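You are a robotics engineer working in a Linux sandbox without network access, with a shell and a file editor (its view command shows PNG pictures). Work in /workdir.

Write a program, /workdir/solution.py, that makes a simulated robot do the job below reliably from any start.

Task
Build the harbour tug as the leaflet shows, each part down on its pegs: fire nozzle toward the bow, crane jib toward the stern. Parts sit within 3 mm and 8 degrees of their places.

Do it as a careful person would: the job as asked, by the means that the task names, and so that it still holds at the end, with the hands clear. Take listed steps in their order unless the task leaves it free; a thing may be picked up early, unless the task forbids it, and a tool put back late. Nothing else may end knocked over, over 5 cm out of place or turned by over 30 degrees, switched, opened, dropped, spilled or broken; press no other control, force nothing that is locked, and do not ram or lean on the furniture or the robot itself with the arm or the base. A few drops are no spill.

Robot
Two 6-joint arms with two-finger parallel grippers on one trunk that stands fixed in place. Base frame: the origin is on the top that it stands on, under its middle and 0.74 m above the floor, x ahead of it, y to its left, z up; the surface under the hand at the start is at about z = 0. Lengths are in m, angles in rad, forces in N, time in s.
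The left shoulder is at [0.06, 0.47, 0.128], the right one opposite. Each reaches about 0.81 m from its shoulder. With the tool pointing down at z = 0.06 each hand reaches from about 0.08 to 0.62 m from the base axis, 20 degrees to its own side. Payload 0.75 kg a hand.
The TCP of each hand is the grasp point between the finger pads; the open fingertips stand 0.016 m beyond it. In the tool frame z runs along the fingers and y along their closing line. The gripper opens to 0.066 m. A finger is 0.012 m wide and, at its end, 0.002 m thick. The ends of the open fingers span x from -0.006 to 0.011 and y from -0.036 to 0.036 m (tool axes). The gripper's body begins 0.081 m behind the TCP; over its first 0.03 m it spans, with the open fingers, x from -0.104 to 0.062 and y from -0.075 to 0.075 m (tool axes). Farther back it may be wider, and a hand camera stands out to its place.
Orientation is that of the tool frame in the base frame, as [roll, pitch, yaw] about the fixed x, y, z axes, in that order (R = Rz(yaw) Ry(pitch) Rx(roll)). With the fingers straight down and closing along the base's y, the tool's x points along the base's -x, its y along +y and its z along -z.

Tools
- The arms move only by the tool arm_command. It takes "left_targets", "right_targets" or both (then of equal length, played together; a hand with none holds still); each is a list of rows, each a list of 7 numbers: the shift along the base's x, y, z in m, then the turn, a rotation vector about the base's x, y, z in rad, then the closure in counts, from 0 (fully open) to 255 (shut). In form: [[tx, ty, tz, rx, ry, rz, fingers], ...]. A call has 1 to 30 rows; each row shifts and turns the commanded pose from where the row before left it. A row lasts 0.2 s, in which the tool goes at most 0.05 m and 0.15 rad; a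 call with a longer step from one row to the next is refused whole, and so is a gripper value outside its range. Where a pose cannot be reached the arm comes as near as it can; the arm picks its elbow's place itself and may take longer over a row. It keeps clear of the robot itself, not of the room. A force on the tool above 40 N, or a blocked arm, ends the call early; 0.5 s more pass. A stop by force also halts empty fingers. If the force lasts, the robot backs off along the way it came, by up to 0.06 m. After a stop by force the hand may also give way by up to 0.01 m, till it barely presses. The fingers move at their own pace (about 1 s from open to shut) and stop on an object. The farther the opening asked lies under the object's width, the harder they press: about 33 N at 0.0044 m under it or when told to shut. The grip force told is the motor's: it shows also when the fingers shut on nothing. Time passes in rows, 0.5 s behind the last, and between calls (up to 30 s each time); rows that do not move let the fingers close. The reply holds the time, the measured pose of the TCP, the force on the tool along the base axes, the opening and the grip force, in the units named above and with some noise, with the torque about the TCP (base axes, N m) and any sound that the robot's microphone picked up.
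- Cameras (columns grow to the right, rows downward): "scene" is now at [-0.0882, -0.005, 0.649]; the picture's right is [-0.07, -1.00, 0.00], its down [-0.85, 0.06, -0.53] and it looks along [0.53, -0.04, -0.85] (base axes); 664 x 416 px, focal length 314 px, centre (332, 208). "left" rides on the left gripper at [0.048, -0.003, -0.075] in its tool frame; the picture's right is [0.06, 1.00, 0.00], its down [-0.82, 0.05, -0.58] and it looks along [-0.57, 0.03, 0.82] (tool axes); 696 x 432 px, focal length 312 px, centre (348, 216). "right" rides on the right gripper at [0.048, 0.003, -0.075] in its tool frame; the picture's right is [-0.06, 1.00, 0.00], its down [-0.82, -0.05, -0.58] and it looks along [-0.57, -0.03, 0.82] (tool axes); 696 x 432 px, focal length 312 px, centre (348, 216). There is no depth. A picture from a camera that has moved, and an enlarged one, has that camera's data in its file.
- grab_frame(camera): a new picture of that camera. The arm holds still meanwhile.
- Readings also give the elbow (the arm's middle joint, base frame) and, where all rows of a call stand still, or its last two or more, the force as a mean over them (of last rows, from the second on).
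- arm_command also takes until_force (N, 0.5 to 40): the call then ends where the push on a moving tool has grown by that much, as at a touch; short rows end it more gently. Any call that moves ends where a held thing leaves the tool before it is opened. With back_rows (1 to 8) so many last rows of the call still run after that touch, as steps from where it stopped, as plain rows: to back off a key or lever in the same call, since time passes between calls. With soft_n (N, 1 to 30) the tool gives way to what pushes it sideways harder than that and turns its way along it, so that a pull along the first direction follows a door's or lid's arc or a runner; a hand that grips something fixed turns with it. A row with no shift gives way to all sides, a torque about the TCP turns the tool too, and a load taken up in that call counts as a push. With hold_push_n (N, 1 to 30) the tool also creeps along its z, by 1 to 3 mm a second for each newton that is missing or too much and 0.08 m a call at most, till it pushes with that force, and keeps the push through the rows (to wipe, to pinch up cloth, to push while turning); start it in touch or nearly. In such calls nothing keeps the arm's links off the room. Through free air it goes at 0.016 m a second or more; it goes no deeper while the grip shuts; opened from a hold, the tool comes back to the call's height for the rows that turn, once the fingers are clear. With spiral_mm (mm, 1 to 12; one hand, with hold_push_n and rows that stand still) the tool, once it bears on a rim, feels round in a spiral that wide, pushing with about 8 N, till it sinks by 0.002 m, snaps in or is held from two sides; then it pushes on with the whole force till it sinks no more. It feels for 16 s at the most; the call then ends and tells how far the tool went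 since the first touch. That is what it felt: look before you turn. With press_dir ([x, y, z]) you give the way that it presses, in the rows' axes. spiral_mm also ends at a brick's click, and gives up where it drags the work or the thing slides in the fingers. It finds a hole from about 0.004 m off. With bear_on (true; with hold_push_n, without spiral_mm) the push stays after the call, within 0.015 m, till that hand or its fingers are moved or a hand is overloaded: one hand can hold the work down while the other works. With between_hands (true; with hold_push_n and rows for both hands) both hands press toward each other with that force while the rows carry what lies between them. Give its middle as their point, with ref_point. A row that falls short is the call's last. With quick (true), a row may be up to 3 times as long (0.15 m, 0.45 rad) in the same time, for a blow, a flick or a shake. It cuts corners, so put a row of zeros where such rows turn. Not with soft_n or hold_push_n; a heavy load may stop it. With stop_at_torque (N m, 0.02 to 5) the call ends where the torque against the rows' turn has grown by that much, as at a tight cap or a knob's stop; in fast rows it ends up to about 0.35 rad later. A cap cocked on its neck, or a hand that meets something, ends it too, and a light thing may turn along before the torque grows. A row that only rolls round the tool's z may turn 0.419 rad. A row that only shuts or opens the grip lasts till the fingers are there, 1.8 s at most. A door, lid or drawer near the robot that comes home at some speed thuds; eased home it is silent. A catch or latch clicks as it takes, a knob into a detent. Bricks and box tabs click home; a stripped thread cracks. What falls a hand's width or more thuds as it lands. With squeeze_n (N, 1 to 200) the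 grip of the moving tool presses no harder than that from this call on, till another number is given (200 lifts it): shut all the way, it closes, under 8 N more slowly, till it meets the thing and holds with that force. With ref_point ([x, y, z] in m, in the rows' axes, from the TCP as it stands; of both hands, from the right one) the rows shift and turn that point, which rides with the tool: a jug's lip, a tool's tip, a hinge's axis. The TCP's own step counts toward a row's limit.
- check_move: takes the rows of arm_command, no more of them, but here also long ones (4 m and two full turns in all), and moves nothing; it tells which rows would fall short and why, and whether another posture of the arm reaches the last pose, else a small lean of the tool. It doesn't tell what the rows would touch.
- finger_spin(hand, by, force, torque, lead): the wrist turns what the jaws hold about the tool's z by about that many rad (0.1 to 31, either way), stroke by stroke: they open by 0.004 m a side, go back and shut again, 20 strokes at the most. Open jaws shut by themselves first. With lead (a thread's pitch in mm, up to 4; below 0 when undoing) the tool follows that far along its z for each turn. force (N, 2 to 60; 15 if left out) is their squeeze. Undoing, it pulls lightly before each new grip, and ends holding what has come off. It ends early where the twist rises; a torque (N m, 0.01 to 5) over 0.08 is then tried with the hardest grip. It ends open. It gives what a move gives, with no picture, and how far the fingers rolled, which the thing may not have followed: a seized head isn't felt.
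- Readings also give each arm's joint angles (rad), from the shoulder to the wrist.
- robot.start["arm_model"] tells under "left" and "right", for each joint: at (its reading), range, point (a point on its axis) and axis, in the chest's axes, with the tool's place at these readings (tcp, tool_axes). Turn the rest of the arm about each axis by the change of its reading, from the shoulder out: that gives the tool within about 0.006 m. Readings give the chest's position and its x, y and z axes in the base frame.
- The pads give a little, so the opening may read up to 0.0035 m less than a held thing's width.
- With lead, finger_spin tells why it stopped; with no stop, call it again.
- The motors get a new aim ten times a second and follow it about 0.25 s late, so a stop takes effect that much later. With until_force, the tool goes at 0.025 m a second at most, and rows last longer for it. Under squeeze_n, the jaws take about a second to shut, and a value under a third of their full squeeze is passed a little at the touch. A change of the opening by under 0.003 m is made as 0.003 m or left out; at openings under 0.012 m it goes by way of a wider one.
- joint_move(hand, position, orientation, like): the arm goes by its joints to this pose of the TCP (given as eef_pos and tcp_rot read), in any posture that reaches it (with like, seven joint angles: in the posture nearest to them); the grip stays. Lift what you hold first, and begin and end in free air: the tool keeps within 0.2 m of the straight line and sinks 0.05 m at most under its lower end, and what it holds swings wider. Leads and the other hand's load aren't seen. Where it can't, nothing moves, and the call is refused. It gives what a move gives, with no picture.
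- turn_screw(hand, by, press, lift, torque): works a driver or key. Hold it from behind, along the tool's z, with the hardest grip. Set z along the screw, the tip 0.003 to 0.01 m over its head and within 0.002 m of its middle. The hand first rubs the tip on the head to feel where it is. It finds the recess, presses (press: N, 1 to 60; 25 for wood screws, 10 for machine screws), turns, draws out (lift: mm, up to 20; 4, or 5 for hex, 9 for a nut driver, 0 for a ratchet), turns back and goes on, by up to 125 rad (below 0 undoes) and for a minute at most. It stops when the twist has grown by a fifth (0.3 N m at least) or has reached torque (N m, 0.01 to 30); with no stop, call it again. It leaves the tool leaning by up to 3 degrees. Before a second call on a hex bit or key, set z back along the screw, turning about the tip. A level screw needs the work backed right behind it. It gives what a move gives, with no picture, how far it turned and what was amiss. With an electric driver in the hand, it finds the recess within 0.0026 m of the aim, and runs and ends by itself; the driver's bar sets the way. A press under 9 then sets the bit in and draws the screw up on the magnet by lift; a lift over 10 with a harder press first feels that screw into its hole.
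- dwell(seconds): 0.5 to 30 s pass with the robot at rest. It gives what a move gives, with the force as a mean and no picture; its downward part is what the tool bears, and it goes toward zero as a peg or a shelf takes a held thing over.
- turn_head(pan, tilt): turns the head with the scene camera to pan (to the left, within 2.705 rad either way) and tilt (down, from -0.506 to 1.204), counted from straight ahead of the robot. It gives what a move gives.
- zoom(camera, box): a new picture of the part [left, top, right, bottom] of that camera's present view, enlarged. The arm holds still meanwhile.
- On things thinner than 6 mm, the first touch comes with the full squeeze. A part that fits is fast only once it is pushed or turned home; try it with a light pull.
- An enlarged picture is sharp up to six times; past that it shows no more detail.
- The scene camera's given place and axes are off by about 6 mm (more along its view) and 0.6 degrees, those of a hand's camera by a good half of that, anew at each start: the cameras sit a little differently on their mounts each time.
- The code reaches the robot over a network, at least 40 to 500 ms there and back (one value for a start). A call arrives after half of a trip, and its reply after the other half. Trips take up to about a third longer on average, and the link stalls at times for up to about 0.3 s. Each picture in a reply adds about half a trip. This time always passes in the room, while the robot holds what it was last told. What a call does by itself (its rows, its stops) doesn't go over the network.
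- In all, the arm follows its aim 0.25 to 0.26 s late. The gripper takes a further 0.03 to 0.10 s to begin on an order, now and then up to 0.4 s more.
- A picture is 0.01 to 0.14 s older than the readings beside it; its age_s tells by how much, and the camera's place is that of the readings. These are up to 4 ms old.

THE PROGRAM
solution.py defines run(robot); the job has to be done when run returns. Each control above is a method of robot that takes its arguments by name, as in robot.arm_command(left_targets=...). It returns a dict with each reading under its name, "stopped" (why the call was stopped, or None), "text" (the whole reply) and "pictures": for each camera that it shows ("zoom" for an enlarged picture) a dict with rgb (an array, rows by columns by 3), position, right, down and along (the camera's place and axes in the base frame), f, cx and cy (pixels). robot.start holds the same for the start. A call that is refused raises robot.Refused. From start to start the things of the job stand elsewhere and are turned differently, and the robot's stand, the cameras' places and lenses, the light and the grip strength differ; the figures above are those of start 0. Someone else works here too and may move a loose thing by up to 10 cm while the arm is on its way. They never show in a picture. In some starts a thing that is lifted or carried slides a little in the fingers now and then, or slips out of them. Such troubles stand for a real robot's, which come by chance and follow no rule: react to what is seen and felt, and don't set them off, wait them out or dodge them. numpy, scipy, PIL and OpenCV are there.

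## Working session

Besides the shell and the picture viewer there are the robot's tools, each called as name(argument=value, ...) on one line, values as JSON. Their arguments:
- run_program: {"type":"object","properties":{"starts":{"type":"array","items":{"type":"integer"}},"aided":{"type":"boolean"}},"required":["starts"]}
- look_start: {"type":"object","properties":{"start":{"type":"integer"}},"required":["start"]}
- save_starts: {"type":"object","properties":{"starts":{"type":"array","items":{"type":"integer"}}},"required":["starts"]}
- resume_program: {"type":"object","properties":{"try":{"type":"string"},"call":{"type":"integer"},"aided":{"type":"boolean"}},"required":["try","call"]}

Start 0 reads:
clock: 0.0
left_eef_pos: [0.2864, 0.0337, 0.2404]
left_tcp_rot: [3.126, -0.009, 3.138]
left_force: [-0.2, 0.2, 0.1]
left_moment: [0.01, -0.02, -0.02]
left_opening: 0.066
left_finger_force: 0.1
left_joint angles: [1.093, 0.553, 0.0, 0.717, 0.002, 1.887, 1.087]
left_elbow: [0.1562, 0.285, 0.352]
right_eef_pos: [0.3176, -0.2723, 0.299]
right_tcp_rot: [-3.133, -0.01, -3.14]
right_force: [0.4, 0.4, -0.5]
right_moment: [0.02, -0.02, 0.01]
right_opening: 0.066
right_finger_force: 0.0
right_joint angles: [0.654, -0.082, 0.0, 1.428, 0.0, 1.81, 0.653]
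right_elbow: [0.0881, -0.4491, 0.432]
chest position: [0.0001, -0.0001, 0.1281]
chest axes: [[1.0, 0.0004, 0.0], [-0.0004, 1.0, 0.0], [0.0, 0.0, 1.0]]
head pan, tilt: [-0.068, 1.012]
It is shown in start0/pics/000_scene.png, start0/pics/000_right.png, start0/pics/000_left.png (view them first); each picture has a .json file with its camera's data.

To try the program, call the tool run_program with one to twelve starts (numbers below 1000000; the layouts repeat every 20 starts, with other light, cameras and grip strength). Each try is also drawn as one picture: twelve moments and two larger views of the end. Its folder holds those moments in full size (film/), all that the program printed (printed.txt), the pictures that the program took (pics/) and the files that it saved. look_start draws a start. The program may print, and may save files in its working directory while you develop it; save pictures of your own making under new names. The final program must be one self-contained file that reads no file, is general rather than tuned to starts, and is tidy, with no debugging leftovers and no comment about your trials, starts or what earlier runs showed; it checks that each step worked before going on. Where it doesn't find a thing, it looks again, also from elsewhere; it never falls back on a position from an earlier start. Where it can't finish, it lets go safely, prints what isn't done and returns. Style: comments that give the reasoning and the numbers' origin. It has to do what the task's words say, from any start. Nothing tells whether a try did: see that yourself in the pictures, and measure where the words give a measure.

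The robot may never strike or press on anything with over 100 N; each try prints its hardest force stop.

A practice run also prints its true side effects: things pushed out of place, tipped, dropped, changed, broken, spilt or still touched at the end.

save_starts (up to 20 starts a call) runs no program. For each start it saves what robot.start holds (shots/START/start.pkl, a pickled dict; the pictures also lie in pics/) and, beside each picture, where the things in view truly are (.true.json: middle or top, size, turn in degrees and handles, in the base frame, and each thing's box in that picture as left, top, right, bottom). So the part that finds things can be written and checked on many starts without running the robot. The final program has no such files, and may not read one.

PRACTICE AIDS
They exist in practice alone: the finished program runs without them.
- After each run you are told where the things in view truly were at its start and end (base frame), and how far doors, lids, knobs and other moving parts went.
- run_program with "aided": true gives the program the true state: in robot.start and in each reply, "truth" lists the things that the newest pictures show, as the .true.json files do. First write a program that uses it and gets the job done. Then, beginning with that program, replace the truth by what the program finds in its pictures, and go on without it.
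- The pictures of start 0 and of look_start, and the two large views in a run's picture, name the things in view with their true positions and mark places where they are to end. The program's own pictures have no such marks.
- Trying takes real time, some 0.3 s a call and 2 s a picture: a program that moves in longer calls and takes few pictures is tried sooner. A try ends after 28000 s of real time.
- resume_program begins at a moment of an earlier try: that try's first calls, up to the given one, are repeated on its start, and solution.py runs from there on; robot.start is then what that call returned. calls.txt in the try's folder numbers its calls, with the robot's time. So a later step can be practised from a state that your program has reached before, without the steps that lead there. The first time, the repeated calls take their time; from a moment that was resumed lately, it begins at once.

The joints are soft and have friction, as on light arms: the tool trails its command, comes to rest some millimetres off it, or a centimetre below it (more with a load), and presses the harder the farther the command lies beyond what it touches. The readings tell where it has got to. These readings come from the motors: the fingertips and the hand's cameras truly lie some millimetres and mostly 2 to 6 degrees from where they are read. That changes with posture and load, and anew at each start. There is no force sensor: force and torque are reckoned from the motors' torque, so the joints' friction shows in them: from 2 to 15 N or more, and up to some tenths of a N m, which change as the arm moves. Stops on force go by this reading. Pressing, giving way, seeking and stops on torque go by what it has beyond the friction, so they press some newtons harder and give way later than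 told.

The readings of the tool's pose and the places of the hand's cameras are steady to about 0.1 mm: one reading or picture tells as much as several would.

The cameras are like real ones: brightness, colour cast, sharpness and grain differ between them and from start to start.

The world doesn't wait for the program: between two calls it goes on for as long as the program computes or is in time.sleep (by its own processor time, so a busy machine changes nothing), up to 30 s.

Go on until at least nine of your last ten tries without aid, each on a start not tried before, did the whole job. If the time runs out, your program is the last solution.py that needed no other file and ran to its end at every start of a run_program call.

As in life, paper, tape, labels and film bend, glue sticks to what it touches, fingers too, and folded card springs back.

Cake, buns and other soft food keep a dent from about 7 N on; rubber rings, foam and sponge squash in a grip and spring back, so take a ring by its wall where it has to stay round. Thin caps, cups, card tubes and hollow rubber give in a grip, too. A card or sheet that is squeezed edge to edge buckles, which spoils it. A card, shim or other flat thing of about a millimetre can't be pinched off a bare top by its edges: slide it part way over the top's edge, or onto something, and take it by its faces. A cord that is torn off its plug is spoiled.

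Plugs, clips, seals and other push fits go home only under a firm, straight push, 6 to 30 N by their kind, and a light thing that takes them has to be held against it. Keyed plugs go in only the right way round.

```bash
cd /workdir; ls -laR . | head -50; cat start0/pics/*.json; nproc; free -g; python3 -c "import cv2, scipy, numpy; print(cv2.__version__, scipy.__version__, numpy.__version__)"; pip list 2>/dev/null
```

```text
.:
total 16
drwxr-xr-x  4 agent agent 4096 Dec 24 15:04 .
drwxr-xr-x 22 root  root  4096 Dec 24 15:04 ..
drwxr-xr-x  2 agent agent 4096 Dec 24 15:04 pics
drwxr-xr-x  3 agent agent 4096 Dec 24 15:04 start0

./pics:
total 8
drwxr-xr-x 2 agent agent 4096 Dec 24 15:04 .
drwxr-xr-x 4 agent agent 4096 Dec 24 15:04 ..

./start0:
total 12
drwxr-xr-x 3 agent agent 4096 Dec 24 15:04 .
drwxr-xr-x 4 agent agent 4096 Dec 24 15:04 ..
drwxr-xr-x 2 agent agent 4096 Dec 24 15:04 pics

./start0/pics:
total 1232
drwxr-xr-x 2 agent agent   4096 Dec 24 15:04 .
drwxr-xr-x 3 agent agent   4096 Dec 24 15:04 ..
-rw-r--r-- 1 agent agent    195 Jan  1  1970 000_left.json
-rw-r--r-- 1 agent agent 390927 Jan  1  1970 000_left.png
-rw-r--r-- 1 agent agent    198 Jan  1  1970 000_right.json
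-rw-r--r-- 1 agent agent 438212 Jan  1  1970 000_right.png
-rw-r--r-- 1 agent agent    199 Jan  1  1970 000_scene.json
-rw-r--r-- 1 agent agent 406347 Jan  1  1970 000_scene.png
{"position": [0.2399, 0.03, 0.3151], "right": [-0.0567, 0.9983, 0.0144], "down": [0.8212, 0.0384, 0.5694], "along": [0.5679, 0.044, -0.8219], "f": 311.8, "cx": 348.0, "cy": 216.0, "age_s": 0.037}{"position": [0.2698, -0.269, 0.3736], "right": [0.0567, 0.9983, -0.0099], "down": [0.8217, -0.041, 0.5684], "along": [0.567, -0.0403, -0.8227], "f": 311.8, "cx": 348.0, "cy": 216.0, "age_s": 0.041}{"position": [-0.0882, -0.005, 0.649], "right": [-0.0683, -0.9977, 0.0], "down": [-0.8458, 0.0579, -0.5304], "along": [0.5292, -0.0362, -0.8477], "f": 314.1, "cx": 332.0, "cy": 208.0, "age_s": 0.045}2
               total        used        free      shared  buff/cache   available
Mem:               3           0           3           0           0           3
Swap:              0           0           0
4.12.0 1.16.1 2.3.5
```

View /workdir/start0/pics/000_scene.png

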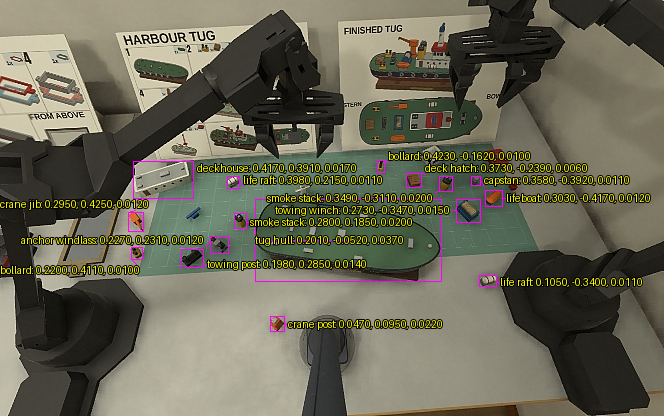

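View /workdir/start0/pics/000_right.png

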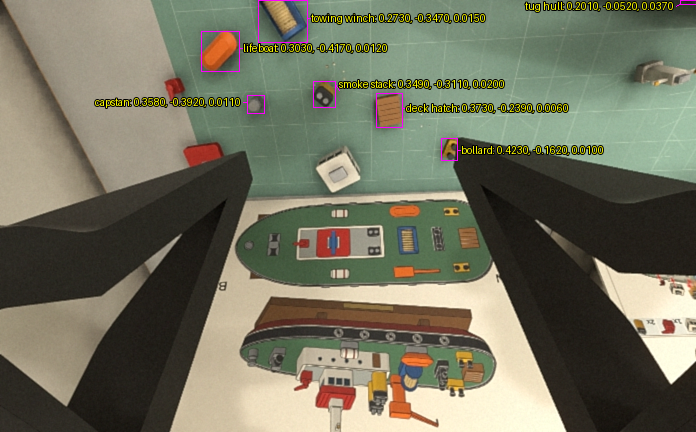

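View /workdir/start0/pics/000_left.png

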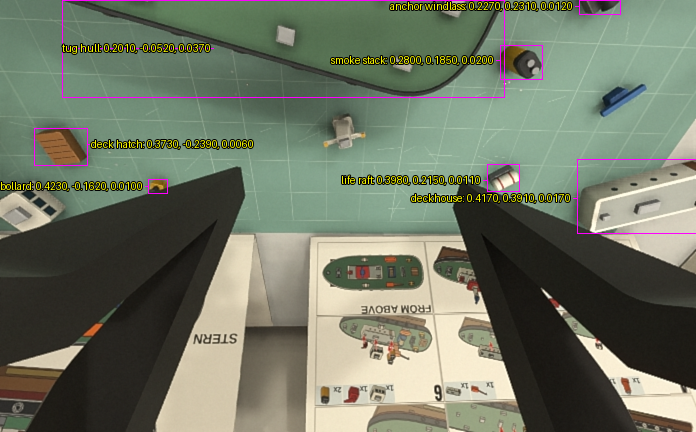

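save_starts(starts=[0,1,2,3,4,5,6,7,8,9,10,11,12,13,14,15,16,17,18,19])

```text
shots/0: start.pkl, pics/000_scene.true.json, pics/000_right.true.json, pics/000_left.true.json
shots/1: start.pkl, pics/000_scene.true.json, pics/000_right.true.json, pics/000_left.true.json
shots/2: start.pkl, pics/000_scene.true.json, pics/000_right.true.json, pics/000_left.true.json
shots/3: start.pkl, pics/000_scene.true.json, pics/000_right.true.json, pics/000_left.true.json
shots/4: start.pkl, pics/000_scene.true.json, pics/000_right.true.json, pics/000_left.true.json
shots/5: start.pkl, pics/000_scene.true.json, pics/000_right.true.json, pics/000_left.true.json
shots/6: start.pkl, pics/000_scene.true.json, pics/000_right.true.json, pics/000_left.true.json
shots/7: start.pkl, pics/000_scene.true.json, pics/000_right.true.json, pics/000_left.true.json
shots/8: start.pkl, pics/000_scene.true.json, pics/000_right.true.json, pics/000_left.true.json
shots/9: start.pkl, pics/000_scene.true.json, pics/000_right.true.json, pics/000_left.true.json
shots/10: start.pkl, pics/000_scene.true.json, pics/000_right.true.json, pics/000_left.true.json
shots/11: start.pkl, pics/000_scene.true.json, pics/000_right.true.json, pics/000_left.true.json
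shots/12: start.pkl, pics/000_scene.true.json, pics/000_right.true.json, pics/000_left.true.json
shots/13: start.pkl, pics/000_scene.true.json, pics/000_right.true.json, pics/000_left.true.json
shots/14: start.pkl, pics/000_scene.true.json, pics/000_right.true.json, pics/000_left.true.json
shots/15: start.pkl, pics/000_scene.true.json, pics/000_right.true.json, pics/000_left.true.json
shots/16: start.pkl, pics/000_scene.true.json, pics/000_right.true.json, pics/000_left.true.json
shots/17: start.pkl, pics/000_scene.true.json, pics/000_right.true.json, pics/000_left.true.json
shots/18: start.pkl, pics/000_scene.true.json, pics/000_right.true.json, pics/000_left.true.json
shots/19: start.pkl, pics/000_scene.true.json, pics/000_right.true.json, pics/000_left.true.json
```

look_start(start=1)

```text
clock: 0.0
left_eef_pos: [0.3485, 0.0536, 0.2405]
left_tcp_rot: [3.126, -0.009, 3.136]
left_force: [0.6, -1.1, 0.4]
left_moment: [0.04, 0.02, -0.03]
left_opening: 0.0659
left_finger_force: 0.1
left_joint angles: [0.965, 0.663, 0.0, 0.522, -0.002, 1.972, 0.958]
left_elbow: [0.192, 0.28, 0.328]
right_eef_pos: [0.3333, -0.2522, 0.2802]
right_tcp_rot: [-3.131, -0.009, 3.14]
right_force: [-0.4, 0.5, -0.8]
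right_moment: [0.01, -0.01, -0.01]
right_opening: 0.0659
right_finger_force: 0.1
right_joint angles: [0.674, -0.01, 0.0, 1.41, -0.002, 1.756, 0.674]
right_elbow: [0.1041, -0.4351, 0.4289]
chest position: [-0.0001, 0.0, 0.1278]
chest axes: [[1.0, 0.0, 0.0], [0.0, 1.0, 0.0], [0.0, 0.0, 1.0]]
head pan, tilt: [0.087, 1.134]
pictures: runs/002_start1/pics/000_scene.png, runs/002_start1/pics/000_right.png, runs/002_start1/pics/000_left.png
```

```bash
cd /workdir; ls -R shots/0; cat shots/0/pics/000_scene.true.json; echo; python3 -c "
import pickle
d=pickle.load(open('shots/0/start.pkl','rb'))
for k,v in d.items():
    if k=='pictures':
        for c,p in v.items(): print(c,{a:(b if a!='rgb' else b.shape) for a,b in p.items()})
    else: print(repr(k),repr(v))
"
```

```text
shots/0:
pics
start.pkl

shots/0/pics:
000_left.json
000_left.png
000_left.true.json
000_right.json
000_right.png
000_right.true.json
000_scene.json
000_scene.png
000_scene.true.json
{"time_s": 0.0, "things": [{"name": "tug hull", "centre": [0.201, -0.052, 0.037], "size": [0.38, 0.132, 0.073], "yaw": -103.0, "tilt": 0, "foot_top_z": [0.0, 0.073], "box": [255, 199, 441, 281]}, {"name": "deckhouse", "centre": [0.417, 0.391, 0.017], "size": [0.13, 0.052, 0.033], "yaw": -70.0, "tilt": 0, "foot_top_z": [0.0, 0.033], "box": [133, 161, 193, 198]}, {"name": "towing winch", "centre": [0.273, -0.347, 0.015], "size": [0.028, 0.044, 0.03], "yaw": 118.0, "tilt": 0, "foot_top_z": [0.0, 0.03], "box": [456, 199, 480, 222]}, {"name": "towing post", "centre": [0.198, 0.285, 0.014], "size": [0.015, 0.038, 0.028], "yaw": -139.0, "tilt": 0, "foot_top_z": [0.0, 0.028], "box": [181, 249, 203, 267]}, {"name": "deck hatch", "centre": [0.373, -0.239, 0.006], "size": [0.026, 0.032, 0.012], "yaw": 98.0, "tilt": 0, "foot_top_z": [0.0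, 0.012], "box": [406, 173, 421, 187]}, {"name": "anchor windlass", "centre": [0.227, 0.231, 0.012], "size": [0.018, 0.036, 0.023], "yaw": -41.0, "tilt": 0, "foot_top_z": [0.0, 0.023], "box": [210, 236, 228, 253]}, {"name": "capstan", "centre": [0.358, -0.392, 0.011], "size": [0.015, 0.015, 0.022], "yaw": -45.0, "tilt": 0, "foot_top_z": [0.0, 0.022], "box": [471, 176, 480, 185]}, {"name": "bollard", "centre": [0.22, 0.411, 0.01], "size": [0.022, 0.013, 0.019], "yaw": -146.0, "tilt": 0, "foot_top_z": [0.0, 0.019], "box": [131, 247, 142, 259]}, {"name": "bollard", "centre": [0.423, -0.162, 0.01], "size": [0.022, 0.013, 0.019], "yaw": 164.0, "tilt": 0, "foot_top_z": [0.0, 0.019], "box": [377, 160, 384, 172]}, {"name": "life raft", "centre": [0.105, -0.34, 0.011], "size": [0.026, 0.014, 0.022], "yaw": -79.0, "tilt": 0, "foot_top_z": [0.0, 0.022], "box": [479, 275, 496, 286]}, {"name": "life raft", "centre": [0.398, 0.215, 0.011], "size": [0.026, 0.014, 0.022], "yaw": 126.0, "tilt": 0, "foot_top_z": [0.0, 0.022], "box": [227, 176, 239, 188]}, {"name": "lifeboat", "centre": [0.303, -0.417, 0.012], "size": [0.046, 0.019, 0.023], "yaw": 125.0, "tilt": 0, "foot_top_z": [0.0, 0.023], "box": [485, 190, 502, 206]}, {"name": "crane post", "centre": [0.047, 0.095, 0.022], "size": [0.02, 0.016, 0.043], "yaw": 138.0, "tilt": 0, "foot_top_z": [0.0, 0.043], "box": [270, 316, 284, 331]}, {"name": "crane jib", "centre": [0.295, 0.425, 0.012], "size": [0.064, 0.015, 0.024], "yaw": 39.0, "tilt": 0, "foot_top_z": [0.0, 0.024], "box": [128, 212, 143, 231]}, {"name": "smoke stack", "centre": [0.28, 0.185, 0.02], "size": [0.02, 0.015, 0.04], "yaw": 48.0, "tilt": 0, "foot_top_z": [0.0, 0.04], "box": [234, 213, 246, 228]}, {"name": "smoke stack", "centre": [0.349, -0.311, 0.02], "size": [0.02, 0.015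, 0.04], "yaw": -131.0, "tilt": 0, "foot_top_z": [0.0, 0.04], "box": [439, 176, 452, 191]}]}
'stopped' None
'text' 'clock: 0.0\nleft_eef_pos: [0.2864, 0.0337, 0.2404]\nleft_tcp_rot: [3.126, -0.009, 3.138]\nleft_force: [-0.2, 0.2, 0.1]\nleft_moment: [0.01, -0.02, -0.02]\nleft_opening: 0.066\nleft_finger_force: 0.1\nleft_joint angles: [1.093, 0.553, 0.0, 0.717, 0.002, 1.887, 1.087]\nleft_elbow: [0.1562, 0.285, 0.352]\nright_eef_pos: [0.3176, -0.2723, 0.299]\nright_tcp_rot: [-3.133, -0.01, -3.14]\nright_force: [0.4, 0.4, -0.5]\nright_moment: [0.02, -0.02, 0.01]\nright_opening: 0.066\nright_finger_force: 0.0\nright_joint angles: [0.654, -0.082, 0.0, 1.428, 0.0, 1.81, 0.653]\nright_elbow: [0.0881, -0.4491, 0.432]\nchest position: [0.0001, -0.0001, 0.1281]\nchest axes: [[1.0, 0.0004, 0.0], [-0.0004, 1.0, 0.0], [0.0, 0.0, 1.0]]\nhead pan, tilt: [-0.068, 1.012]'
'clock' 0.0
'left_eef_pos' [0.2864, 0.0337, 0.2404]
'left_tcp_rot' [3.126, -0.009, 3.138]
'left_force' [-0.2, 0.2, 0.1]
'left_moment' [0.01, -0.02, -0.02]
'left_opening' 0.066
'left_finger_force' 0.1
'left_joint angles' [1.093, 0.553, 0.0, 0.717, 0.002, 1.887, 1.087]
'left_elbow' [0.1562, 0.285, 0.352]
'right_eef_pos' [0.3176, -0.2723, 0.299]
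'right_tcp_rot' [-3.133, -0.01, -3.14]
'right_force' [0.4, 0.4, -0.5]
'right_moment' [0.02, -0.02, 0.01]
'right_opening' 0.066
'right_finger_force' 0.0
'right_joint angles' [0.654, -0.082, 0.0, 1.428, 0.0, 1.81, 0.653]
'right_elbow' [0.0881, -0.4491, 0.432]
'chest position' [0.0001, -0.0001, 0.1281]
'chest axes' [[1.0, 0.0004, 0.0], [-0.0004, 1.0, 0.0], [0.0, 0.0, 1.0]]
'head pan, tilt' [-0.068, 1.012]
scene {'position': array([-0.0882, -0.005 ,  0.649 ]), 'right': array([-0.0683, -0.9977,  0.    ]), 'down': array([-0.8458,  0.0579, -0.5304]), 'along': array([ 0.5292, -0.0362, -0.8477]), 'f': 314.1, 'cx': 332.0, 'cy': 208.0, 'age_s': 0.045, 'rgb': (416, 664, 3)}
right {'position': array([ 0.2698, -0.269 ,  0.3736]), 'right': array([ 0.0567,  0.9983, -0.0099]), 'down': array([ 0.8217, -0.041 ,  0.5684]), 'along': array([ 0.567 , -0.0403, -0.8227]), 'f': 311.8, 'cx': 348.0, 'cy': 216.0, 'age_s': 0.041, 'rgb': (432, 696, 3)}
left {'position': array([0.2399, 0.03  , 0.3151]), 'right': array([-0.0567,  0.9983,  0.0144]), 'down': array([0.8212, 0.0384, 0.5694]), 'along': array([ 0.5679,  0.044 , -0.8219]), 'f': 311.8, 'cx': 348.0, 'cy': 216.0, 'age_s': 0.037, 'rgb': (432, 696, 3)}
'arm_model' {'left': {'at': [1.0917, 0.55362, 0.0, 0.7182, 0.00122, 1.8874, 1.08717], 'range': [[-3.05433, 3.05433], [-1.81514, 1.22173], [0.0, 0.0], [0.03491, 3.10669], [-3.05433, 3.05433], [-1.8326, 2.19911], [-3.05433, 3.05433]], 'point': [[0.06, 0.47, -0.048], [0.06, 0.47, 0.0], [0.06, 0.47, 0.0], [0.156, 0.2851, 0.2239], [0.2441, 0.1155, 0.2828], [0.2882, 0.0306, 0.3123], [0.2872, 0.0322, 0.2075]], 'axis': [[0.0, 0.0, -1.0], [0.8874, 0.4609, 0.0], [0.0, 0.0, 0.0], [0.8874, 0.4609, 0.0], [-0.4405, 0.8481, -0.2945], [0.8876, 0.4606, -0.0012], [0.0092, -0.0151, 0.9998]], 'slides': [False, False, False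, False, False, False, False], 'tcp': [0.2864, 0.0337, 0.1126], 'tool_axes': [[-1.0, 0.0041, 0.0085], [0.0042, 0.9999, 0.0151], [-0.0084, 0.0151, -0.9999]]}, 'right': {'at': [0.6552, -0.08255, 0.0, 1.42803, -0.00035, 1.80956, 0.65223], 'range': [[-3.05433, 3.05433], [-1.81514, 1.22173], [0.0, 0.0], [0.03491, 3.10669], [-3.05433, 3.05433], [-1.8326, 2.19911], [-3.05433, 3.05433]], 'point': [[0.06, -0.47, -0.048], [0.06, -0.47, 0.0], [0.06, -0.47, 0.0], [0.0875, -0.4489, 0.3039], [0.242, -0.3301, 0.3486], [0.3193, -0.2707, 0.3709], [0.3182, -0.2716, 0.2662]], 'axis': [[0.0, 0.0, 1.0], [-0.6093, 0.7929, 0.0], [0.0, 0.0, 0.0], [-0.6093, 0.7929, 0.0], [0.7729, 0.5939, 0.2233], [-0.6093, 0.793, -0.0003], [-0.0106, -0.0085, -0.9999]], 'slides': [False, False, False, False, False, False, False], 'tcp': [0.3173, -0.2724, 0.1712], 'tool_axes': [[-1.0, -0.002, 0.0098], [-0.0021, 1.0, -0.0084], [-0.0098, -0.0085, -0.9999]]}}
```

View /workdir/runs/002_start1/pics/000_scene.png

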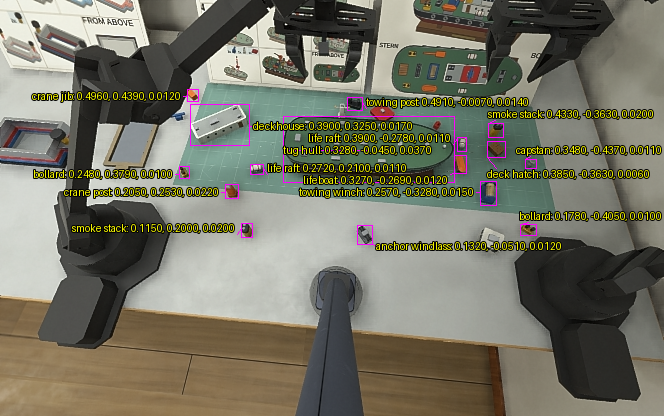

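```bash
cd /workdir; python3 -c "
import json,glob,collections
names=collections.defaultdict(set)
for s in range(20):
    al={}
    for c in ['scene','left','right']:
        d=json.load(open(f'shots/{s}/pics/000_{c}.true.json'))
        for t in d['things']:
            names[t['name']].add(tuple(t['size']))
            al[(t['name'],tuple(t['centre']))]=t
        print(s,c,len(d['things']),[k for k in d if k not in('things','time_s')],end=' | ')
    h=[t for k,t in al.items() if k[0]=='tug hull']
    print(len(al),h[0]['centre'],h[0]['yaw'])
for n,v in names.items(): print(n,v)
"; cat shots/0/pics/000_left.true.json
```

```text
0 scene 16 [] | 0 left 16 [] | 0 right 16 [] | 16 [0.201, -0.052, 0.037] -103.0
1 scene 16 [] | 1 left 16 [] | 1 right 16 [] | 16 [0.328, -0.045, 0.037] -89.0
2 scene 16 [] | 2 left 16 [] | 2 right 16 [] | 16 [0.251, -0.04, 0.037] -90.0
3 scene 16 [] | 3 left 16 [] | 3 right 16 [] | 16 [0.297, -0.041, 0.037] -91.0
4 scene 16 [] | 4 left 16 [] | 4 right 16 [] | 16 [0.307, -0.164, 0.037] 91.0
5 scene 16 [] | 5 left 16 [] | 5 right 16 [] | 16 [0.257, -0.025, 0.037] -88.0
6 scene 16 [] | 6 left 16 [] | 6 right 16 [] | 16 [0.249, -0.117, 0.037] -92.0
7 scene 16 [] | 7 left 16 [] | 7 right 16 [] | 16 [0.249, 0.004, 0.037] -88.0
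8 scene 16 [] | 8 left 16 [] | 8 right 16 [] | 16 [0.256, 0.07, 0.037] -89.0
9 scene 16 [] | 9 left 16 [] | 9 right 16 [] | 16 [0.309, -0.169, 0.037] -94.0
10 scene 16 [] | 10 left 16 [] | 10 right 16 [] | 16 [0.302, -0.082, 0.037] -95.0
11 scene 16 [] | 11 left 16 [] | 11 right 16 [] | 16 [0.297, -0.123, 0.037] -90.0
12 scene 16 [] | 12 left 16 [] | 12 right 16 [] | 16 [0.238, -0.172, 0.037] -91.0
13 scene 16 [] | 13 left 16 [] | 13 right 16 [] | 16 [0.311, -0.152, 0.037] -91.0
14 scene 16 [] | 14 left 16 [] | 14 right 16 [] | 16 [0.298, -0.036, 0.037] -88.0
15 scene 16 [] | 15 left 16 [] | 15 right 16 [] | 16 [0.251, -0.04, 0.037] -90.0
16 scene 16 [] | 16 left 16 [] | 16 right 16 [] | 16 [0.292, -0.239, 0.037] -89.0
17 scene 16 [] | 17 left 16 [] | 17 right 16 [] | 16 [0.282, -0.052, 0.037] -89.0
18 scene 16 [] | 18 left 16 [] | 18 right 16 [] | 16 [0.344, -0.166, 0.037] -90.0
19 scene 16 [] | 19 left 16 [] | 19 right 16 [] | 16 [0.301, -0.24, 0.037] -90.0
tug hull {(0.38, 0.132, 0.073)}
deckhouse {(0.13, 0.052, 0.033)}
towing winch {(0.028, 0.044, 0.03)}
towing post {(0.015, 0.038, 0.028)}
deck hatch {(0.026, 0.032, 0.012)}
anchor windlass {(0.018, 0.036, 0.023)}
capstan {(0.015, 0.015, 0.022)}
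bollard {(0.022, 0.013, 0.019)}
life raft {(0.026, 0.014, 0.022)}
lifeboat {(0.046, 0.019, 0.023)}
crane post {(0.02, 0.016, 0.043)}
crane jib {(0.064, 0.015, 0.024)}
smoke stack {(0.02, 0.015, 0.04)}
fire nozzle {(0.025, 0.014, 0.026)}
{"time_s": 0.0, "things": [{"name": "tug hull", "centre": [0.201, -0.052, 0.037], "size": [0.38, 0.132, 0.073], "yaw": -103.0, "tilt": 0, "foot_top_z": [0.0, 0.073], "box": [62, 0, 504, 97]}, {"name": "deckhouse", "centre": [0.417, 0.391, 0.017], "size": [0.13, 0.052, 0.033], "yaw": -70.0, "tilt": 0, "foot_top_z": [0.0, 0.033], "box": [577, 159, 696, 233]}, {"name": "towing winch", "centre": [0.273, -0.347, 0.015], "size": [0.028, 0.044, 0.03], "yaw": 118.0, "tilt": 0, "foot_top_z": [0.0, 0.03]}, {"name": "towing post", "centre": [0.198, 0.285, 0.014], "size": [0.015, 0.038, 0.028], "yaw": -139.0, "tilt": 0, "foot_top_z": [0.0, 0.028]}, {"name": "deck hatch", "centre": [0.373, -0.239, 0.006], "size": [0.026, 0.032, 0.012], "yaw": 98.0, "tilt": 0, "foot_top_z": [0.0, 0.012], "box": [34, 128, 87, 165]}, {"name": "anchor windlass", "centre": [0.227, 0.231, 0.012], "size": [0.018, 0.036, 0.023], "yaw": -41.0, "tilt": 0, "foot_top_z": [0.0, 0.023], "box": [579, 0, 620, 14]}, {"name": "capstan", "centre": [0.358, -0.392, 0.011], "size": [0.015, 0.015, 0.022], "yaw": -45.0, "tilt": 0, "foot_top_z": [0.0, 0.022]}, {"name": "bollard", "centre": [0.22, 0.411, 0.01], "size": [0.022, 0.013, 0.019], "yaw": -146.0, "tilt": 0, "foot_top_z": [0.0, 0.019]}, {"name": "bollard", "centre": [0.423, -0.162, 0.01], "size": [0.022, 0.013, 0.019], "yaw": 164.0, "tilt": 0, "foot_top_z": [0.0, 0.019], "box": [148, 179, 167, 193]}, {"name": "life raft", "centre": [0.105, -0.34, 0.011], "size": [0.026, 0.014, 0.022], "yaw": -79.0, "tilt": 0, "foot_top_z": [0.0, 0.022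]}, {"name": "life raft", "centre": [0.398, 0.215, 0.011], "size": [0.026, 0.014, 0.022], "yaw": 126.0, "tilt": 0, "foot_top_z": [0.0, 0.022], "box": [487, 164, 519, 191]}, {"name": "lifeboat", "centre": [0.303, -0.417, 0.012], "size": [0.046, 0.019, 0.023], "yaw": 125.0, "tilt": 0, "foot_top_z": [0.0, 0.023]}, {"name": "crane post", "centre": [0.047, 0.095, 0.022], "size": [0.02, 0.016, 0.043], "yaw": 138.0, "tilt": 0, "foot_top_z": [0.0, 0.043]}, {"name": "crane jib", "centre": [0.295, 0.425, 0.012], "size": [0.064, 0.015, 0.024], "yaw": 39.0, "tilt": 0, "foot_top_z": [0.0, 0.024]}, {"name": "smoke stack", "centre": [0.28, 0.185, 0.02], "size": [0.02, 0.015, 0.04], "yaw": 48.0, "tilt": 0, "foot_top_z": [0.0, 0.04], "box": [500, 45, 542, 79]}, {"name": "smoke stack", "centre": [0.349, -0.311, 0.02], "size": [0.02, 0.015, 0.04], "yaw": -131.0, "tilt": 0, "foot_top_z": [0.0, 0.04]}]}
```

```bash
cd /workdir; python3 -c "
from PIL import Image
for k in range(2):
  for j in range(2):
    W=Image.new('RGB',(664*3,416*2))
    for i in range(6):
        s=k*10+j*5+i
        if i<5: W.paste(Image.open(f'shots/{s}/pics/000_scene.png'),((i%3)*664,(i//3)*416))
    W.save(f'/tmp/m{k*2+j}.png')
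"
```

```text
(no output)
```

View /tmp/m0.png

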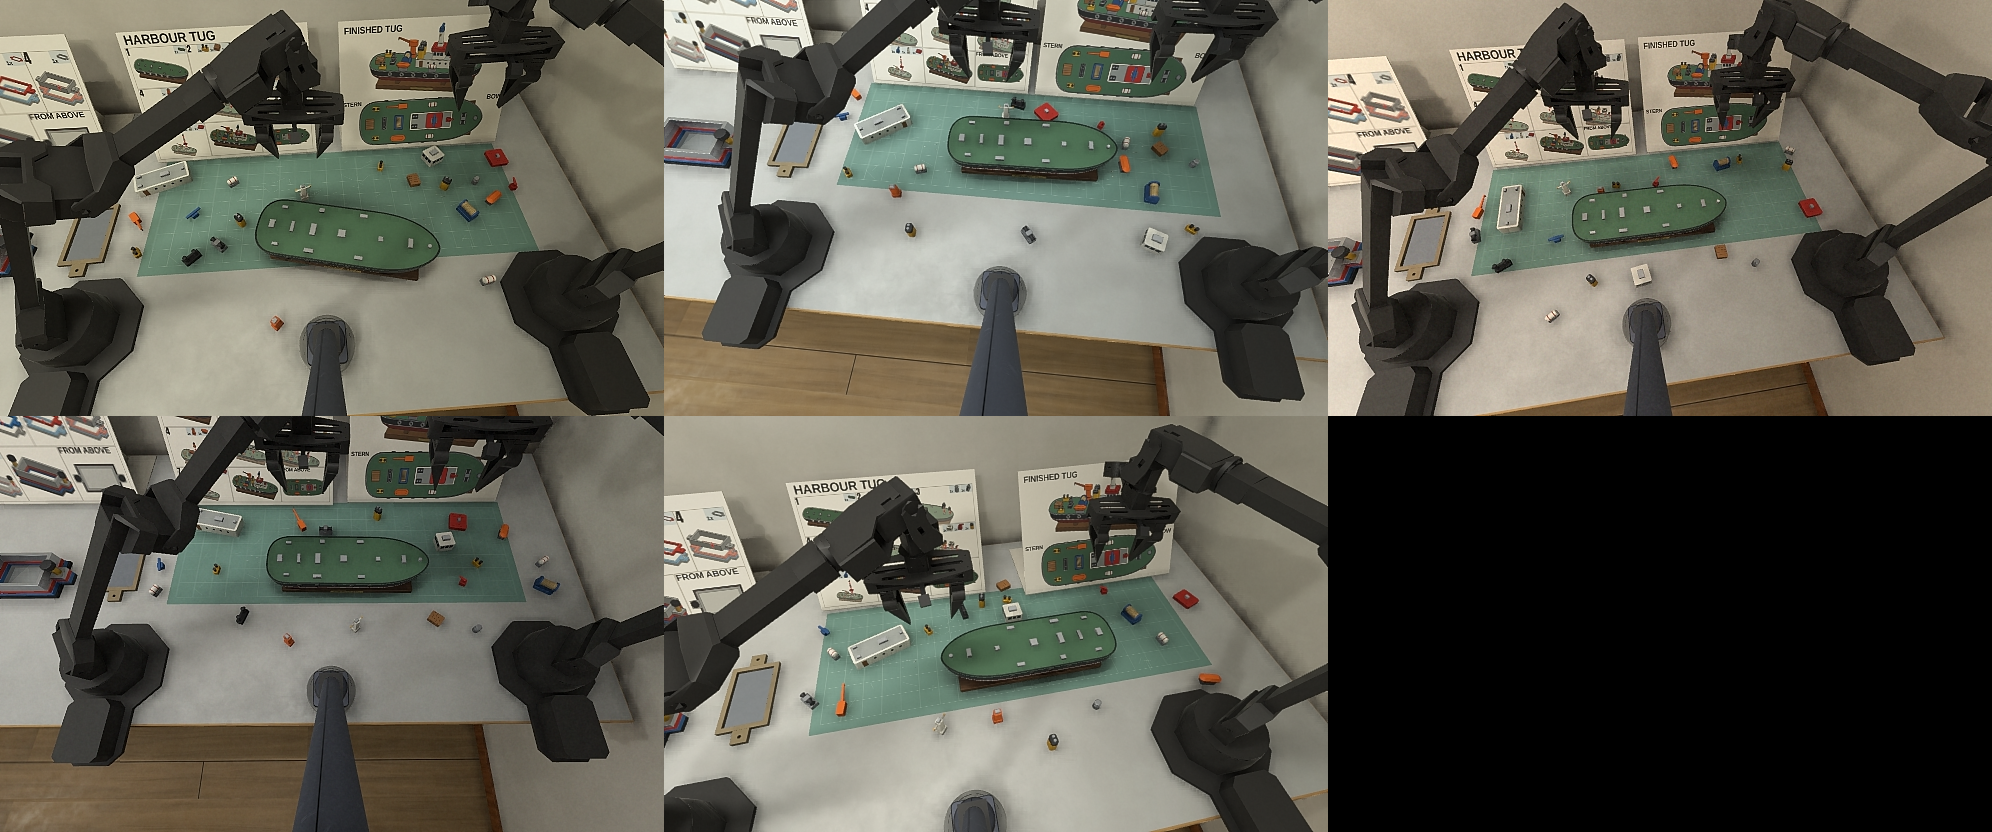

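View /tmp/m1.png

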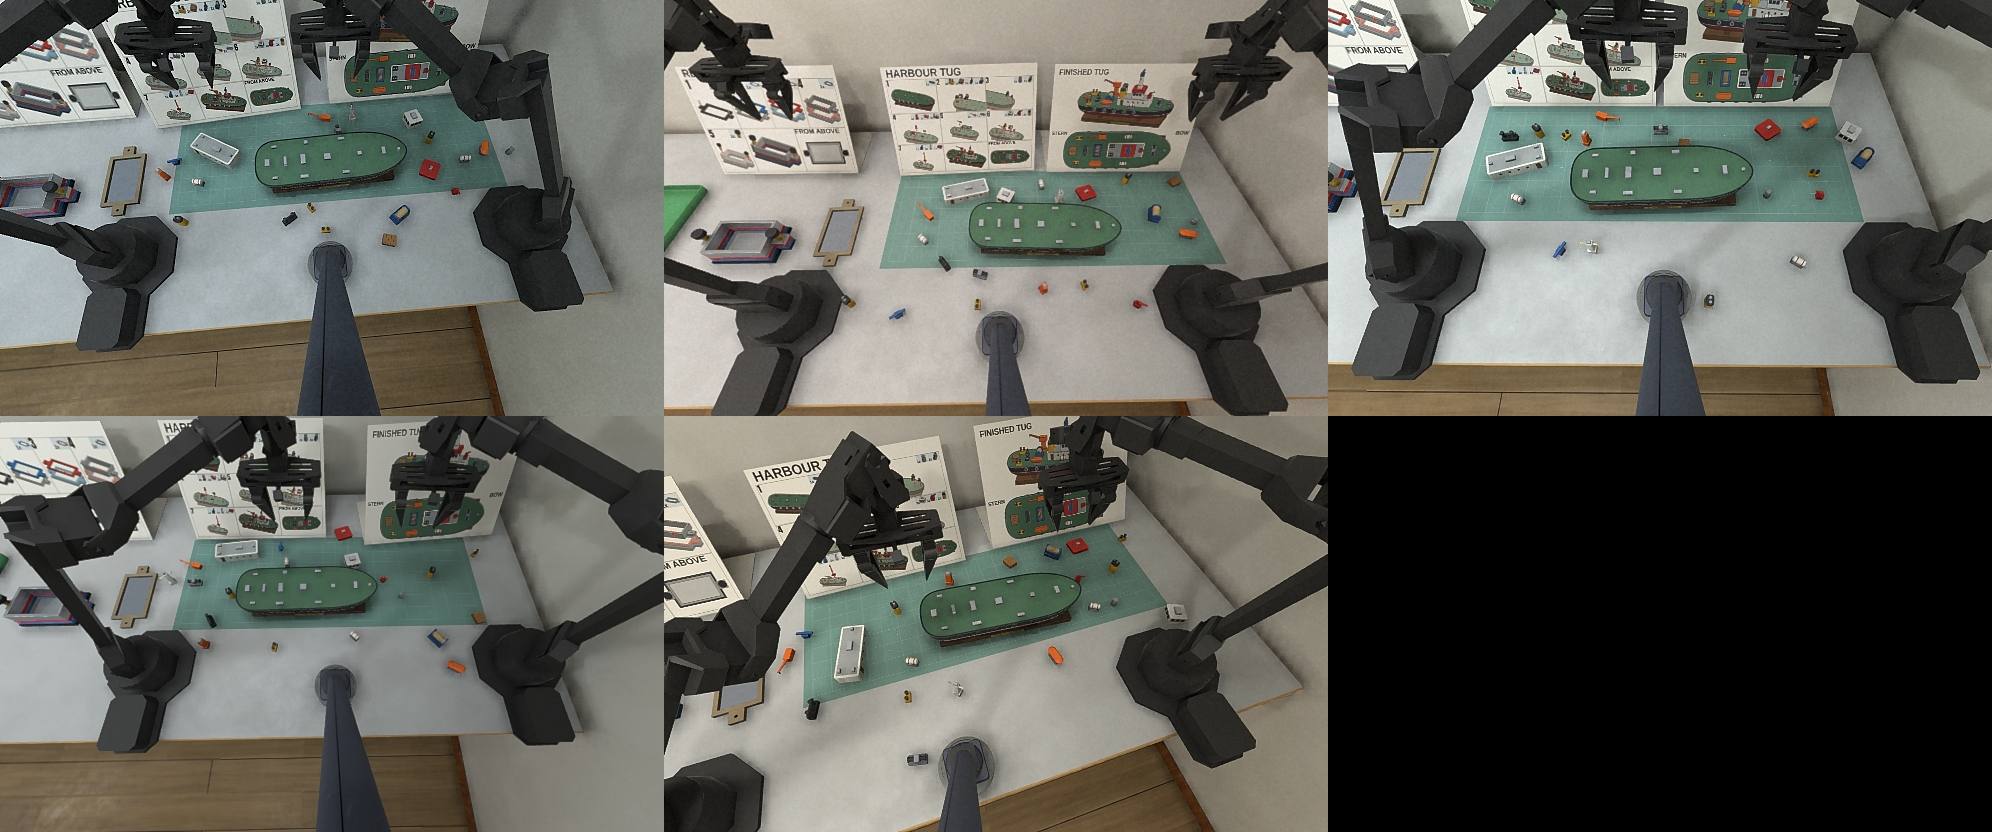

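```bash
cd /workdir; cat > solution.py <<'EOF'
import numpy as np, pickle, time
from PIL import Image
def run(robot):
    print(robot.start.keys())
    print(robot.start.get('truth'))
    print([m for m in dir(robot) if not m.startswith('_')])
    r=robot.turn_head(pan=0.0,tilt=0.75)
    print(r['text'], r.keys())
    r=robot.grab_frame(camera='scene')
    print(r['text'], r.keys())
    p=r['pictures']['scene']
    def proj(P):
        d=np.array(P)-p['position']; z=d@p['along']
        return p['cx']+p['f']*(d@p['right'])/z, p['cy']+p['f']*(d@p['down'])/z
    for (x,y) in [(0,0)]:
        pass
    for box in [[205,110,385,290],[375,110,555,290],[210,125,300,215],[290,125,380,215],[210,195,300,285],[290,195,380,285]]:
        r=robot.zoom(camera='scene',box=box)
        z=r['pictures']['zoom']
        print(r['text'],{k:(v if k!='rgb' else v.shape) for k,v in z.items()})
EOF
```

```text
(no output)
```

run_program(starts=[6], aided=true)

```text
start 6: the program ran to its end; ended at 2 s after 8 calls; force stops 0; side effects: none; picture: runs/003_start6/film.png
truly, at the start (base frame, m): tug hull middle [0.249, -0.117, 0.037], turned -92.0 degrees; deckhouse middle [0.398, 0.092, 0.017], turned -76.0 degrees; towing winch middle [0.313, -0.441, 0.015], turned -110.0 degrees; towing post middle [0.174, 0.135, 0.014], turned -52.0 degrees; deck hatch middle [0.431, -0.543, 0.006], turned -158.0 degrees; anchor windlass middle [0.146, 0.045, 0.012], turned -18.0 degrees; capstan middle [0.289, -0.543, 0.011], turned -8.0 degrees; bollard middle [0.073, 0.05, 0.01], turned 176.0 degrees; bollard middle [0.115, -0.207, 0.01], turned 11.0 degrees; life raft middle [0.422, -0.135, 0.011], turned -177.0 degrees; life raft middle [0.242, 0.197, 0.011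], turned 48.0 degrees; lifeboat middle [0.247, -0.506, 0.012], turned 76.0 degrees; crane post middle [0.107, -0.105, 0.022], turned 29.0 degrees; crane jib middle [0.332, 0.205, 0.012], turned -137.0 degrees; smoke stack middle [0.081, 0.345, 0.02], turned 48.0 degrees; smoke stack middle [0.436, -0.395, 0.02], turned 126.0 degrees
truly, at the end (base frame, m): tug hull middle [0.249, -0.117, 0.037], turned -92.0 degrees; deckhouse middle [0.398, 0.092, 0.017], turned -76.0 degrees; towing winch middle [0.313, -0.441, 0.015], turned -110.0 degrees; towing post middle [0.174, 0.135, 0.014], turned -52.0 degrees; deck hatch middle [0.431, -0.543, 0.006], turned -158.0 degrees; anchor windlass middle [0.146, 0.045, 0.012], turned -18.0 degrees; capstan middle [0.289, -0.543, 0.011], turned -8.0 degrees; bollard middle [0.073, 0.05, 0.01], turned 176.0 degrees; bollard middle [0.115, -0.207, 0.01], turned 11.0 degrees; life raft middle [0.422, -0.135, 0.011], turned -177.0 degrees; life raft middle [0.242, 0.197, 0.011], turned 48.0 degrees; lifeboat middle [0.247, -0.506, 0.012], turned 76.0 degrees; crane post middle [0.107, -0.105, 0.022], turned 29.0 degrees; crane jib middle [0.332, 0.205, 0.012], turned -137.0 degrees; smoke stack middle [0.081, 0.345, 0.02], turned 48.0 degrees; smoke stack middle [0.436, -0.395, 0.02], turned 126.0 degrees
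: [0.0831, -0.4671, 0.433]
chest position: [-0.0, -0.0001, 0.1279]
chest axes: [[1.0, 0.0, 0.0], [0.0, 1.0, 0.0], [0.0, 0.0, 1.0]]
head pan, tilt: [-0.002, 0.752] dict_keys(['stopped', 'text', 'clock', 'left_eef_pos', 'left_tcp_rot', 'left_force', 'left_moment', 'left_opening', 'left_finger_force', 'left_joint angles', 'left_elbow', 'right_eef_pos', 'right_tcp_rot', 'right_force', 'right_moment', 'right_opening', 'right_finger_force', 'right_joint angles', 'right_elbow', 'chest position', 'chest axes', 'head pan, tilt', 'truth', 'pictures'])
taken dict_keys(['stopped', 'text', 'taken', 'truth', 'pictures'])
2.31 times; it has an f, cx and cy of its own {'position': array([-7.300e-02, -1.000e-04,  6.697e-01]), 'right': array([-0.0011, -1.    ,  0.    ]), 'down': array([-0.6838,  0.0008, -0.7297]), 'along': array([ 0.7297, -0.0008, -0.6838]), 'f': 624.7, 'cx': 417.5, 'cy': 226.5, 'age_s': 0.049, 'rgb': (416, 664, 3)}
2.31 times; it has an f, cx and cy of its own {'position': array([-7.300e-02, -1.000e-04,  6.697e-01]), 'right': array([-0.0011, -1.    ,  0.    ]), 'down': array([-0.6838,  0.0008, -0.7297]), 'along': array([ 0.7297, -0.0008, -0.6838]), 'f': 624.7, 'cx': 24.6, 'cy': 226.5, 'age_s': 0.029, 'rgb': (416, 664, 3)}
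4.62 times; it has an f, cx and cy of its own {'position': array([-7.300e-02, -1.000e-04,  6.697e-01]), 'right': array([-0.0011, -1.    ,  0.    ]), 'down': array([-0.6838,  0.0008, -0.7297]), 'along': array([ 0.7297, -0.0008, -0.6838]), 'f': 1249.4, 'cx': 687.9, 'cy': 383.6, 'age_s': 0.052, 'rgb': (416, 664, 3)}
4.62 times; it has an f, cx and cy of its own {'position': array([-7.300e-02, -1.000e-04,  6.697e-01]), 'right': array([-0.0011, -1.    ,  0.    ]), 'down': array([-0.6838,  0.0008, -0.7297]), 'along': array([ 0.7297, -0.0008, -0.6838]), 'f': 1249.4, 'cx': 318.1, 'cy': 383.6, 'age_s': 0.032, 'rgb': (416, 664, 3)}
4.62 times; it has an f, cx and cy of its own {'position': array([-7.300e-02, -1.000e-04,  6.697e-01]), 'right': array([-0.0011, -1.    ,  0.    ]), 'down': array([-0.6838,  0.0008, -0.7297]), 'along': array([ 0.7297, -0.0008, -0.6838]), 'f': 1249.4, 'cx': 687.9, 'cy': 60.1, 'age_s': 0.045, 'rgb': (416, 664, 3)}
4.62 times; it has an f, cx and cy of its own {'position': array([-7.300e-02, -1.000e-04,  6.697e-01]), 'right': array([-0.0011, -1.    ,  0.    ]), 'down': array([-0.6838,  0.0008, -0.7297]), 'along': array([ 0.7297, -0.0008, -0.6838]), 'f': 1249.4, 'cx': 318.1, 'cy': 60.1, 'age_s': 0.035, 'rgb': (416, 664, 3)}
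```

```bash
cd /workdir; ls -R runs/003_start6; cat runs/003_start6/calls.txt; cut -c1-600 runs/003_start6/printed.txt | head -20
```

```text
runs/003_start6:
calls.txt
film
film.png
pics
printed.txt
solution.py

runs/003_start6/film:
00_0s.png
01_0s.png
02_0s.png
03_1s.png
04_1s.png
05_1s.png
06_1s.png
07_1s.png
08_1s.png
09_2s.png
10_2s.png
11_2s.png

runs/003_start6/pics:
000_left.json
000_left.png
000_right.json
000_right.png
000_scene.json
000_scene.png
002_scene.json
002_scene.png
003_zoom.json
003_zoom.png
004_zoom.json
004_zoom.png
005_zoom.json
005_zoom.png
006_zoom.json
006_zoom.png
007_zoom.json
007_zoom.png
008_zoom.json
008_zoom.png
1 1.2 s turn_head
2 1.3 s grab_frame
3 1.4 s zoom
4 1.4 s zoom
5 1.5 s zoom
6 1.6 s zoom
7 1.7 s zoom
8 1.8 s zoom
dict_keys(['stopped', 'text', 'clock', 'left_eef_pos', 'left_tcp_rot', 'left_force', 'left_moment', 'left_opening', 'left_finger_force', 'left_joint angles', 'left_elbow', 'right_eef_pos', 'right_tcp_rot', 'right_force', 'right_moment', 'right_opening', 'right_finger_force', 'right_joint angles', 'right_elbow', 'chest position', 'chest axes', 'head pan, tilt', 'truth', 'pictures', 'arm_model'])
[{'name': 'tug hull', 'centre': [0.249, -0.117, 0.037], 'size': [0.38, 0.132, 0.073], 'yaw': -92.0, 'tilt': 0, 'foot_top_z': [0.0, 0.073]}, {'name': 'deckhouse', 'centre': [0.398, 0.092, 0.017], 'size': [0.13, 0.052, 0.033], 'yaw': -76.0, 'tilt': 0, 'foot_top_z': [0.0, 0.033]}, {'name': 'towing winch', 'centre': [0.313, -0.441, 0.015], 'size': [0.028, 0.044, 0.03], 'yaw': -110.0, 'tilt': 0, 'foot_top_z': [0.0, 0.03]}, {'name': 'towing post', 'centre': [0.174, 0.135, 0.014], 'size': [0.015, 0.038, 0.028], 'yaw': -52.0, 'tilt': 0, 'foot_top_z': [0.0, 0.028]}, {'name': 'deck hatch', 'centre': [0.
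['Refused', 'start']
clock: 1.2
left_eef_pos: [0.3968, 0.4702, 0.2952]
left_tcp_rot: [3.14, -0.014, 3.138]
left_force: [0.1, 0.1, -0.4]
left_moment: [0.0, 0.09, 0.02]
left_opening: 0.0659
left_finger_force: 0.1
left_joint angles: [0.002, -0.042, 0.0, 1.395, -0.002, 1.805, -0.003]
left_elbow: [0.1069, 0.47, 0.4301]
right_eef_pos: [0.3703, -0.4318, 0.3016]
right_tcp_rot: [-3.138, -0.012, -3.142]
right_force: [-0.9, -0.5, -0.6]
right_moment: [0.05, 0.03, 0.0]
right_opening: 0.0659
right_finger_force: 0.0
right_joint angles: [0.124, -0.12, 0.0, 1.461, -0.002, 1.813, 0.122]
right_elbow: [0.0831, -0.4671, 0.433]
```

View /workdir/runs/003_start6/film.png

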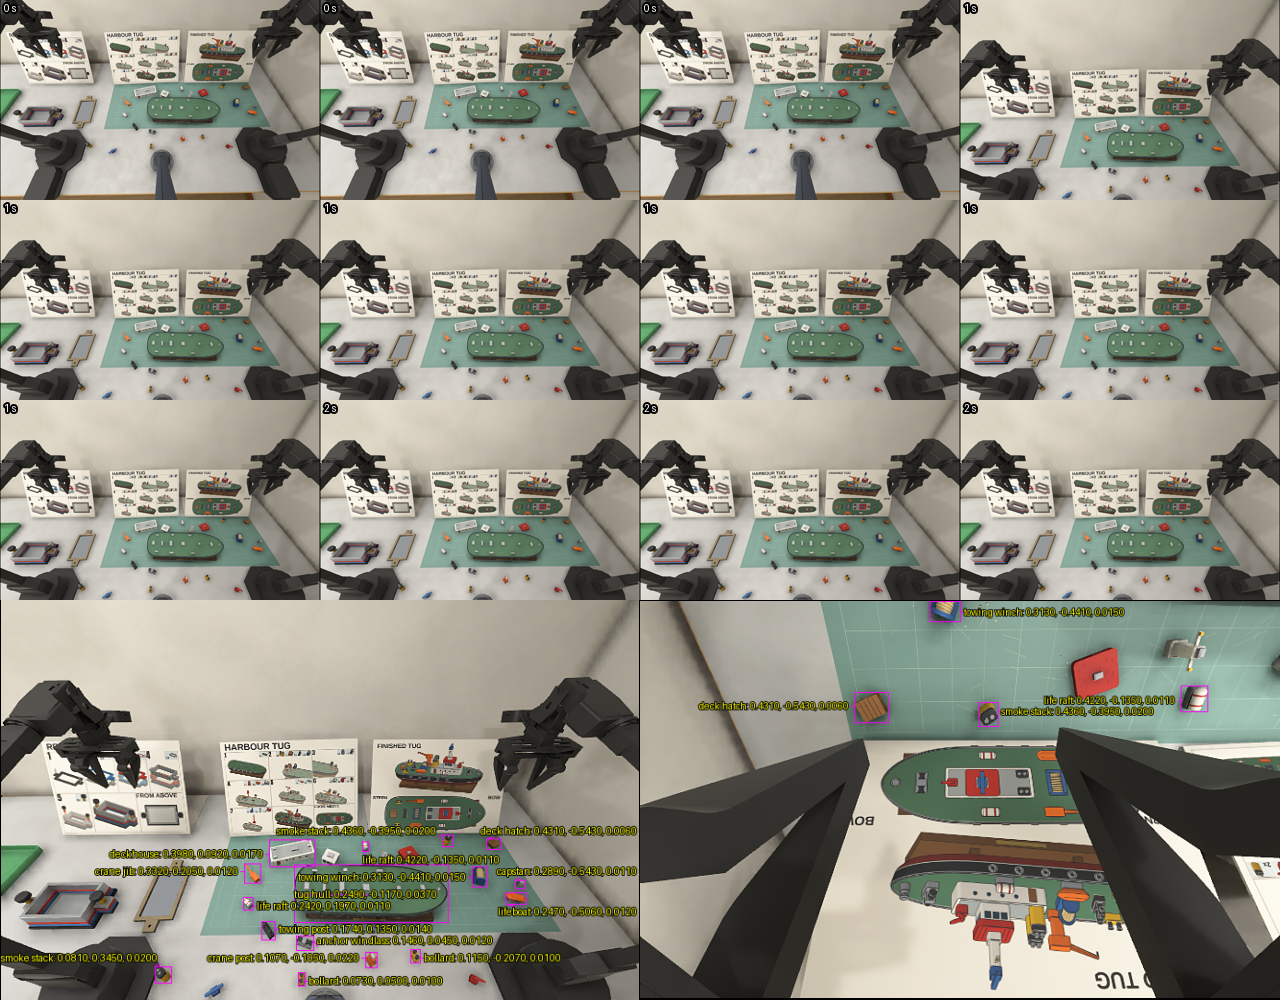

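```bash
cd /workdir; python3 -c "
from PIL import Image
W=Image.new('RGB',(664*2,416*3))
for i in range(6):
    W.paste(Image.open(f'runs/003_start6/pics/00{i+3}_zoom.png'),((i%2)*664,(i//2)*416))
W.save('/tmp/a.png')"; cat runs/003_start6/pics/005_zoom.json runs/003_start6/pics/002_scene.json
```

```text
{"position": [-0.073, -0.0001, 0.6697], "right": [-0.0011, -1.0, 0.0], "down": [-0.6838, 0.0008, -0.7297], "along": [0.7297, -0.0008, -0.6838], "f": 1249.4, "cx": 687.9, "cy": 383.6, "age_s": 0.052}{"position": [-0.073, -0.0001, 0.6697], "right": [-0.0011, -1.0, 0.0], "down": [-0.6838, 0.0008, -0.7297], "along": [0.7297, -0.0008, -0.6838], "f": 270.3, "cx": 332.0, "cy": 208.0, "age_s": 0.026}
```

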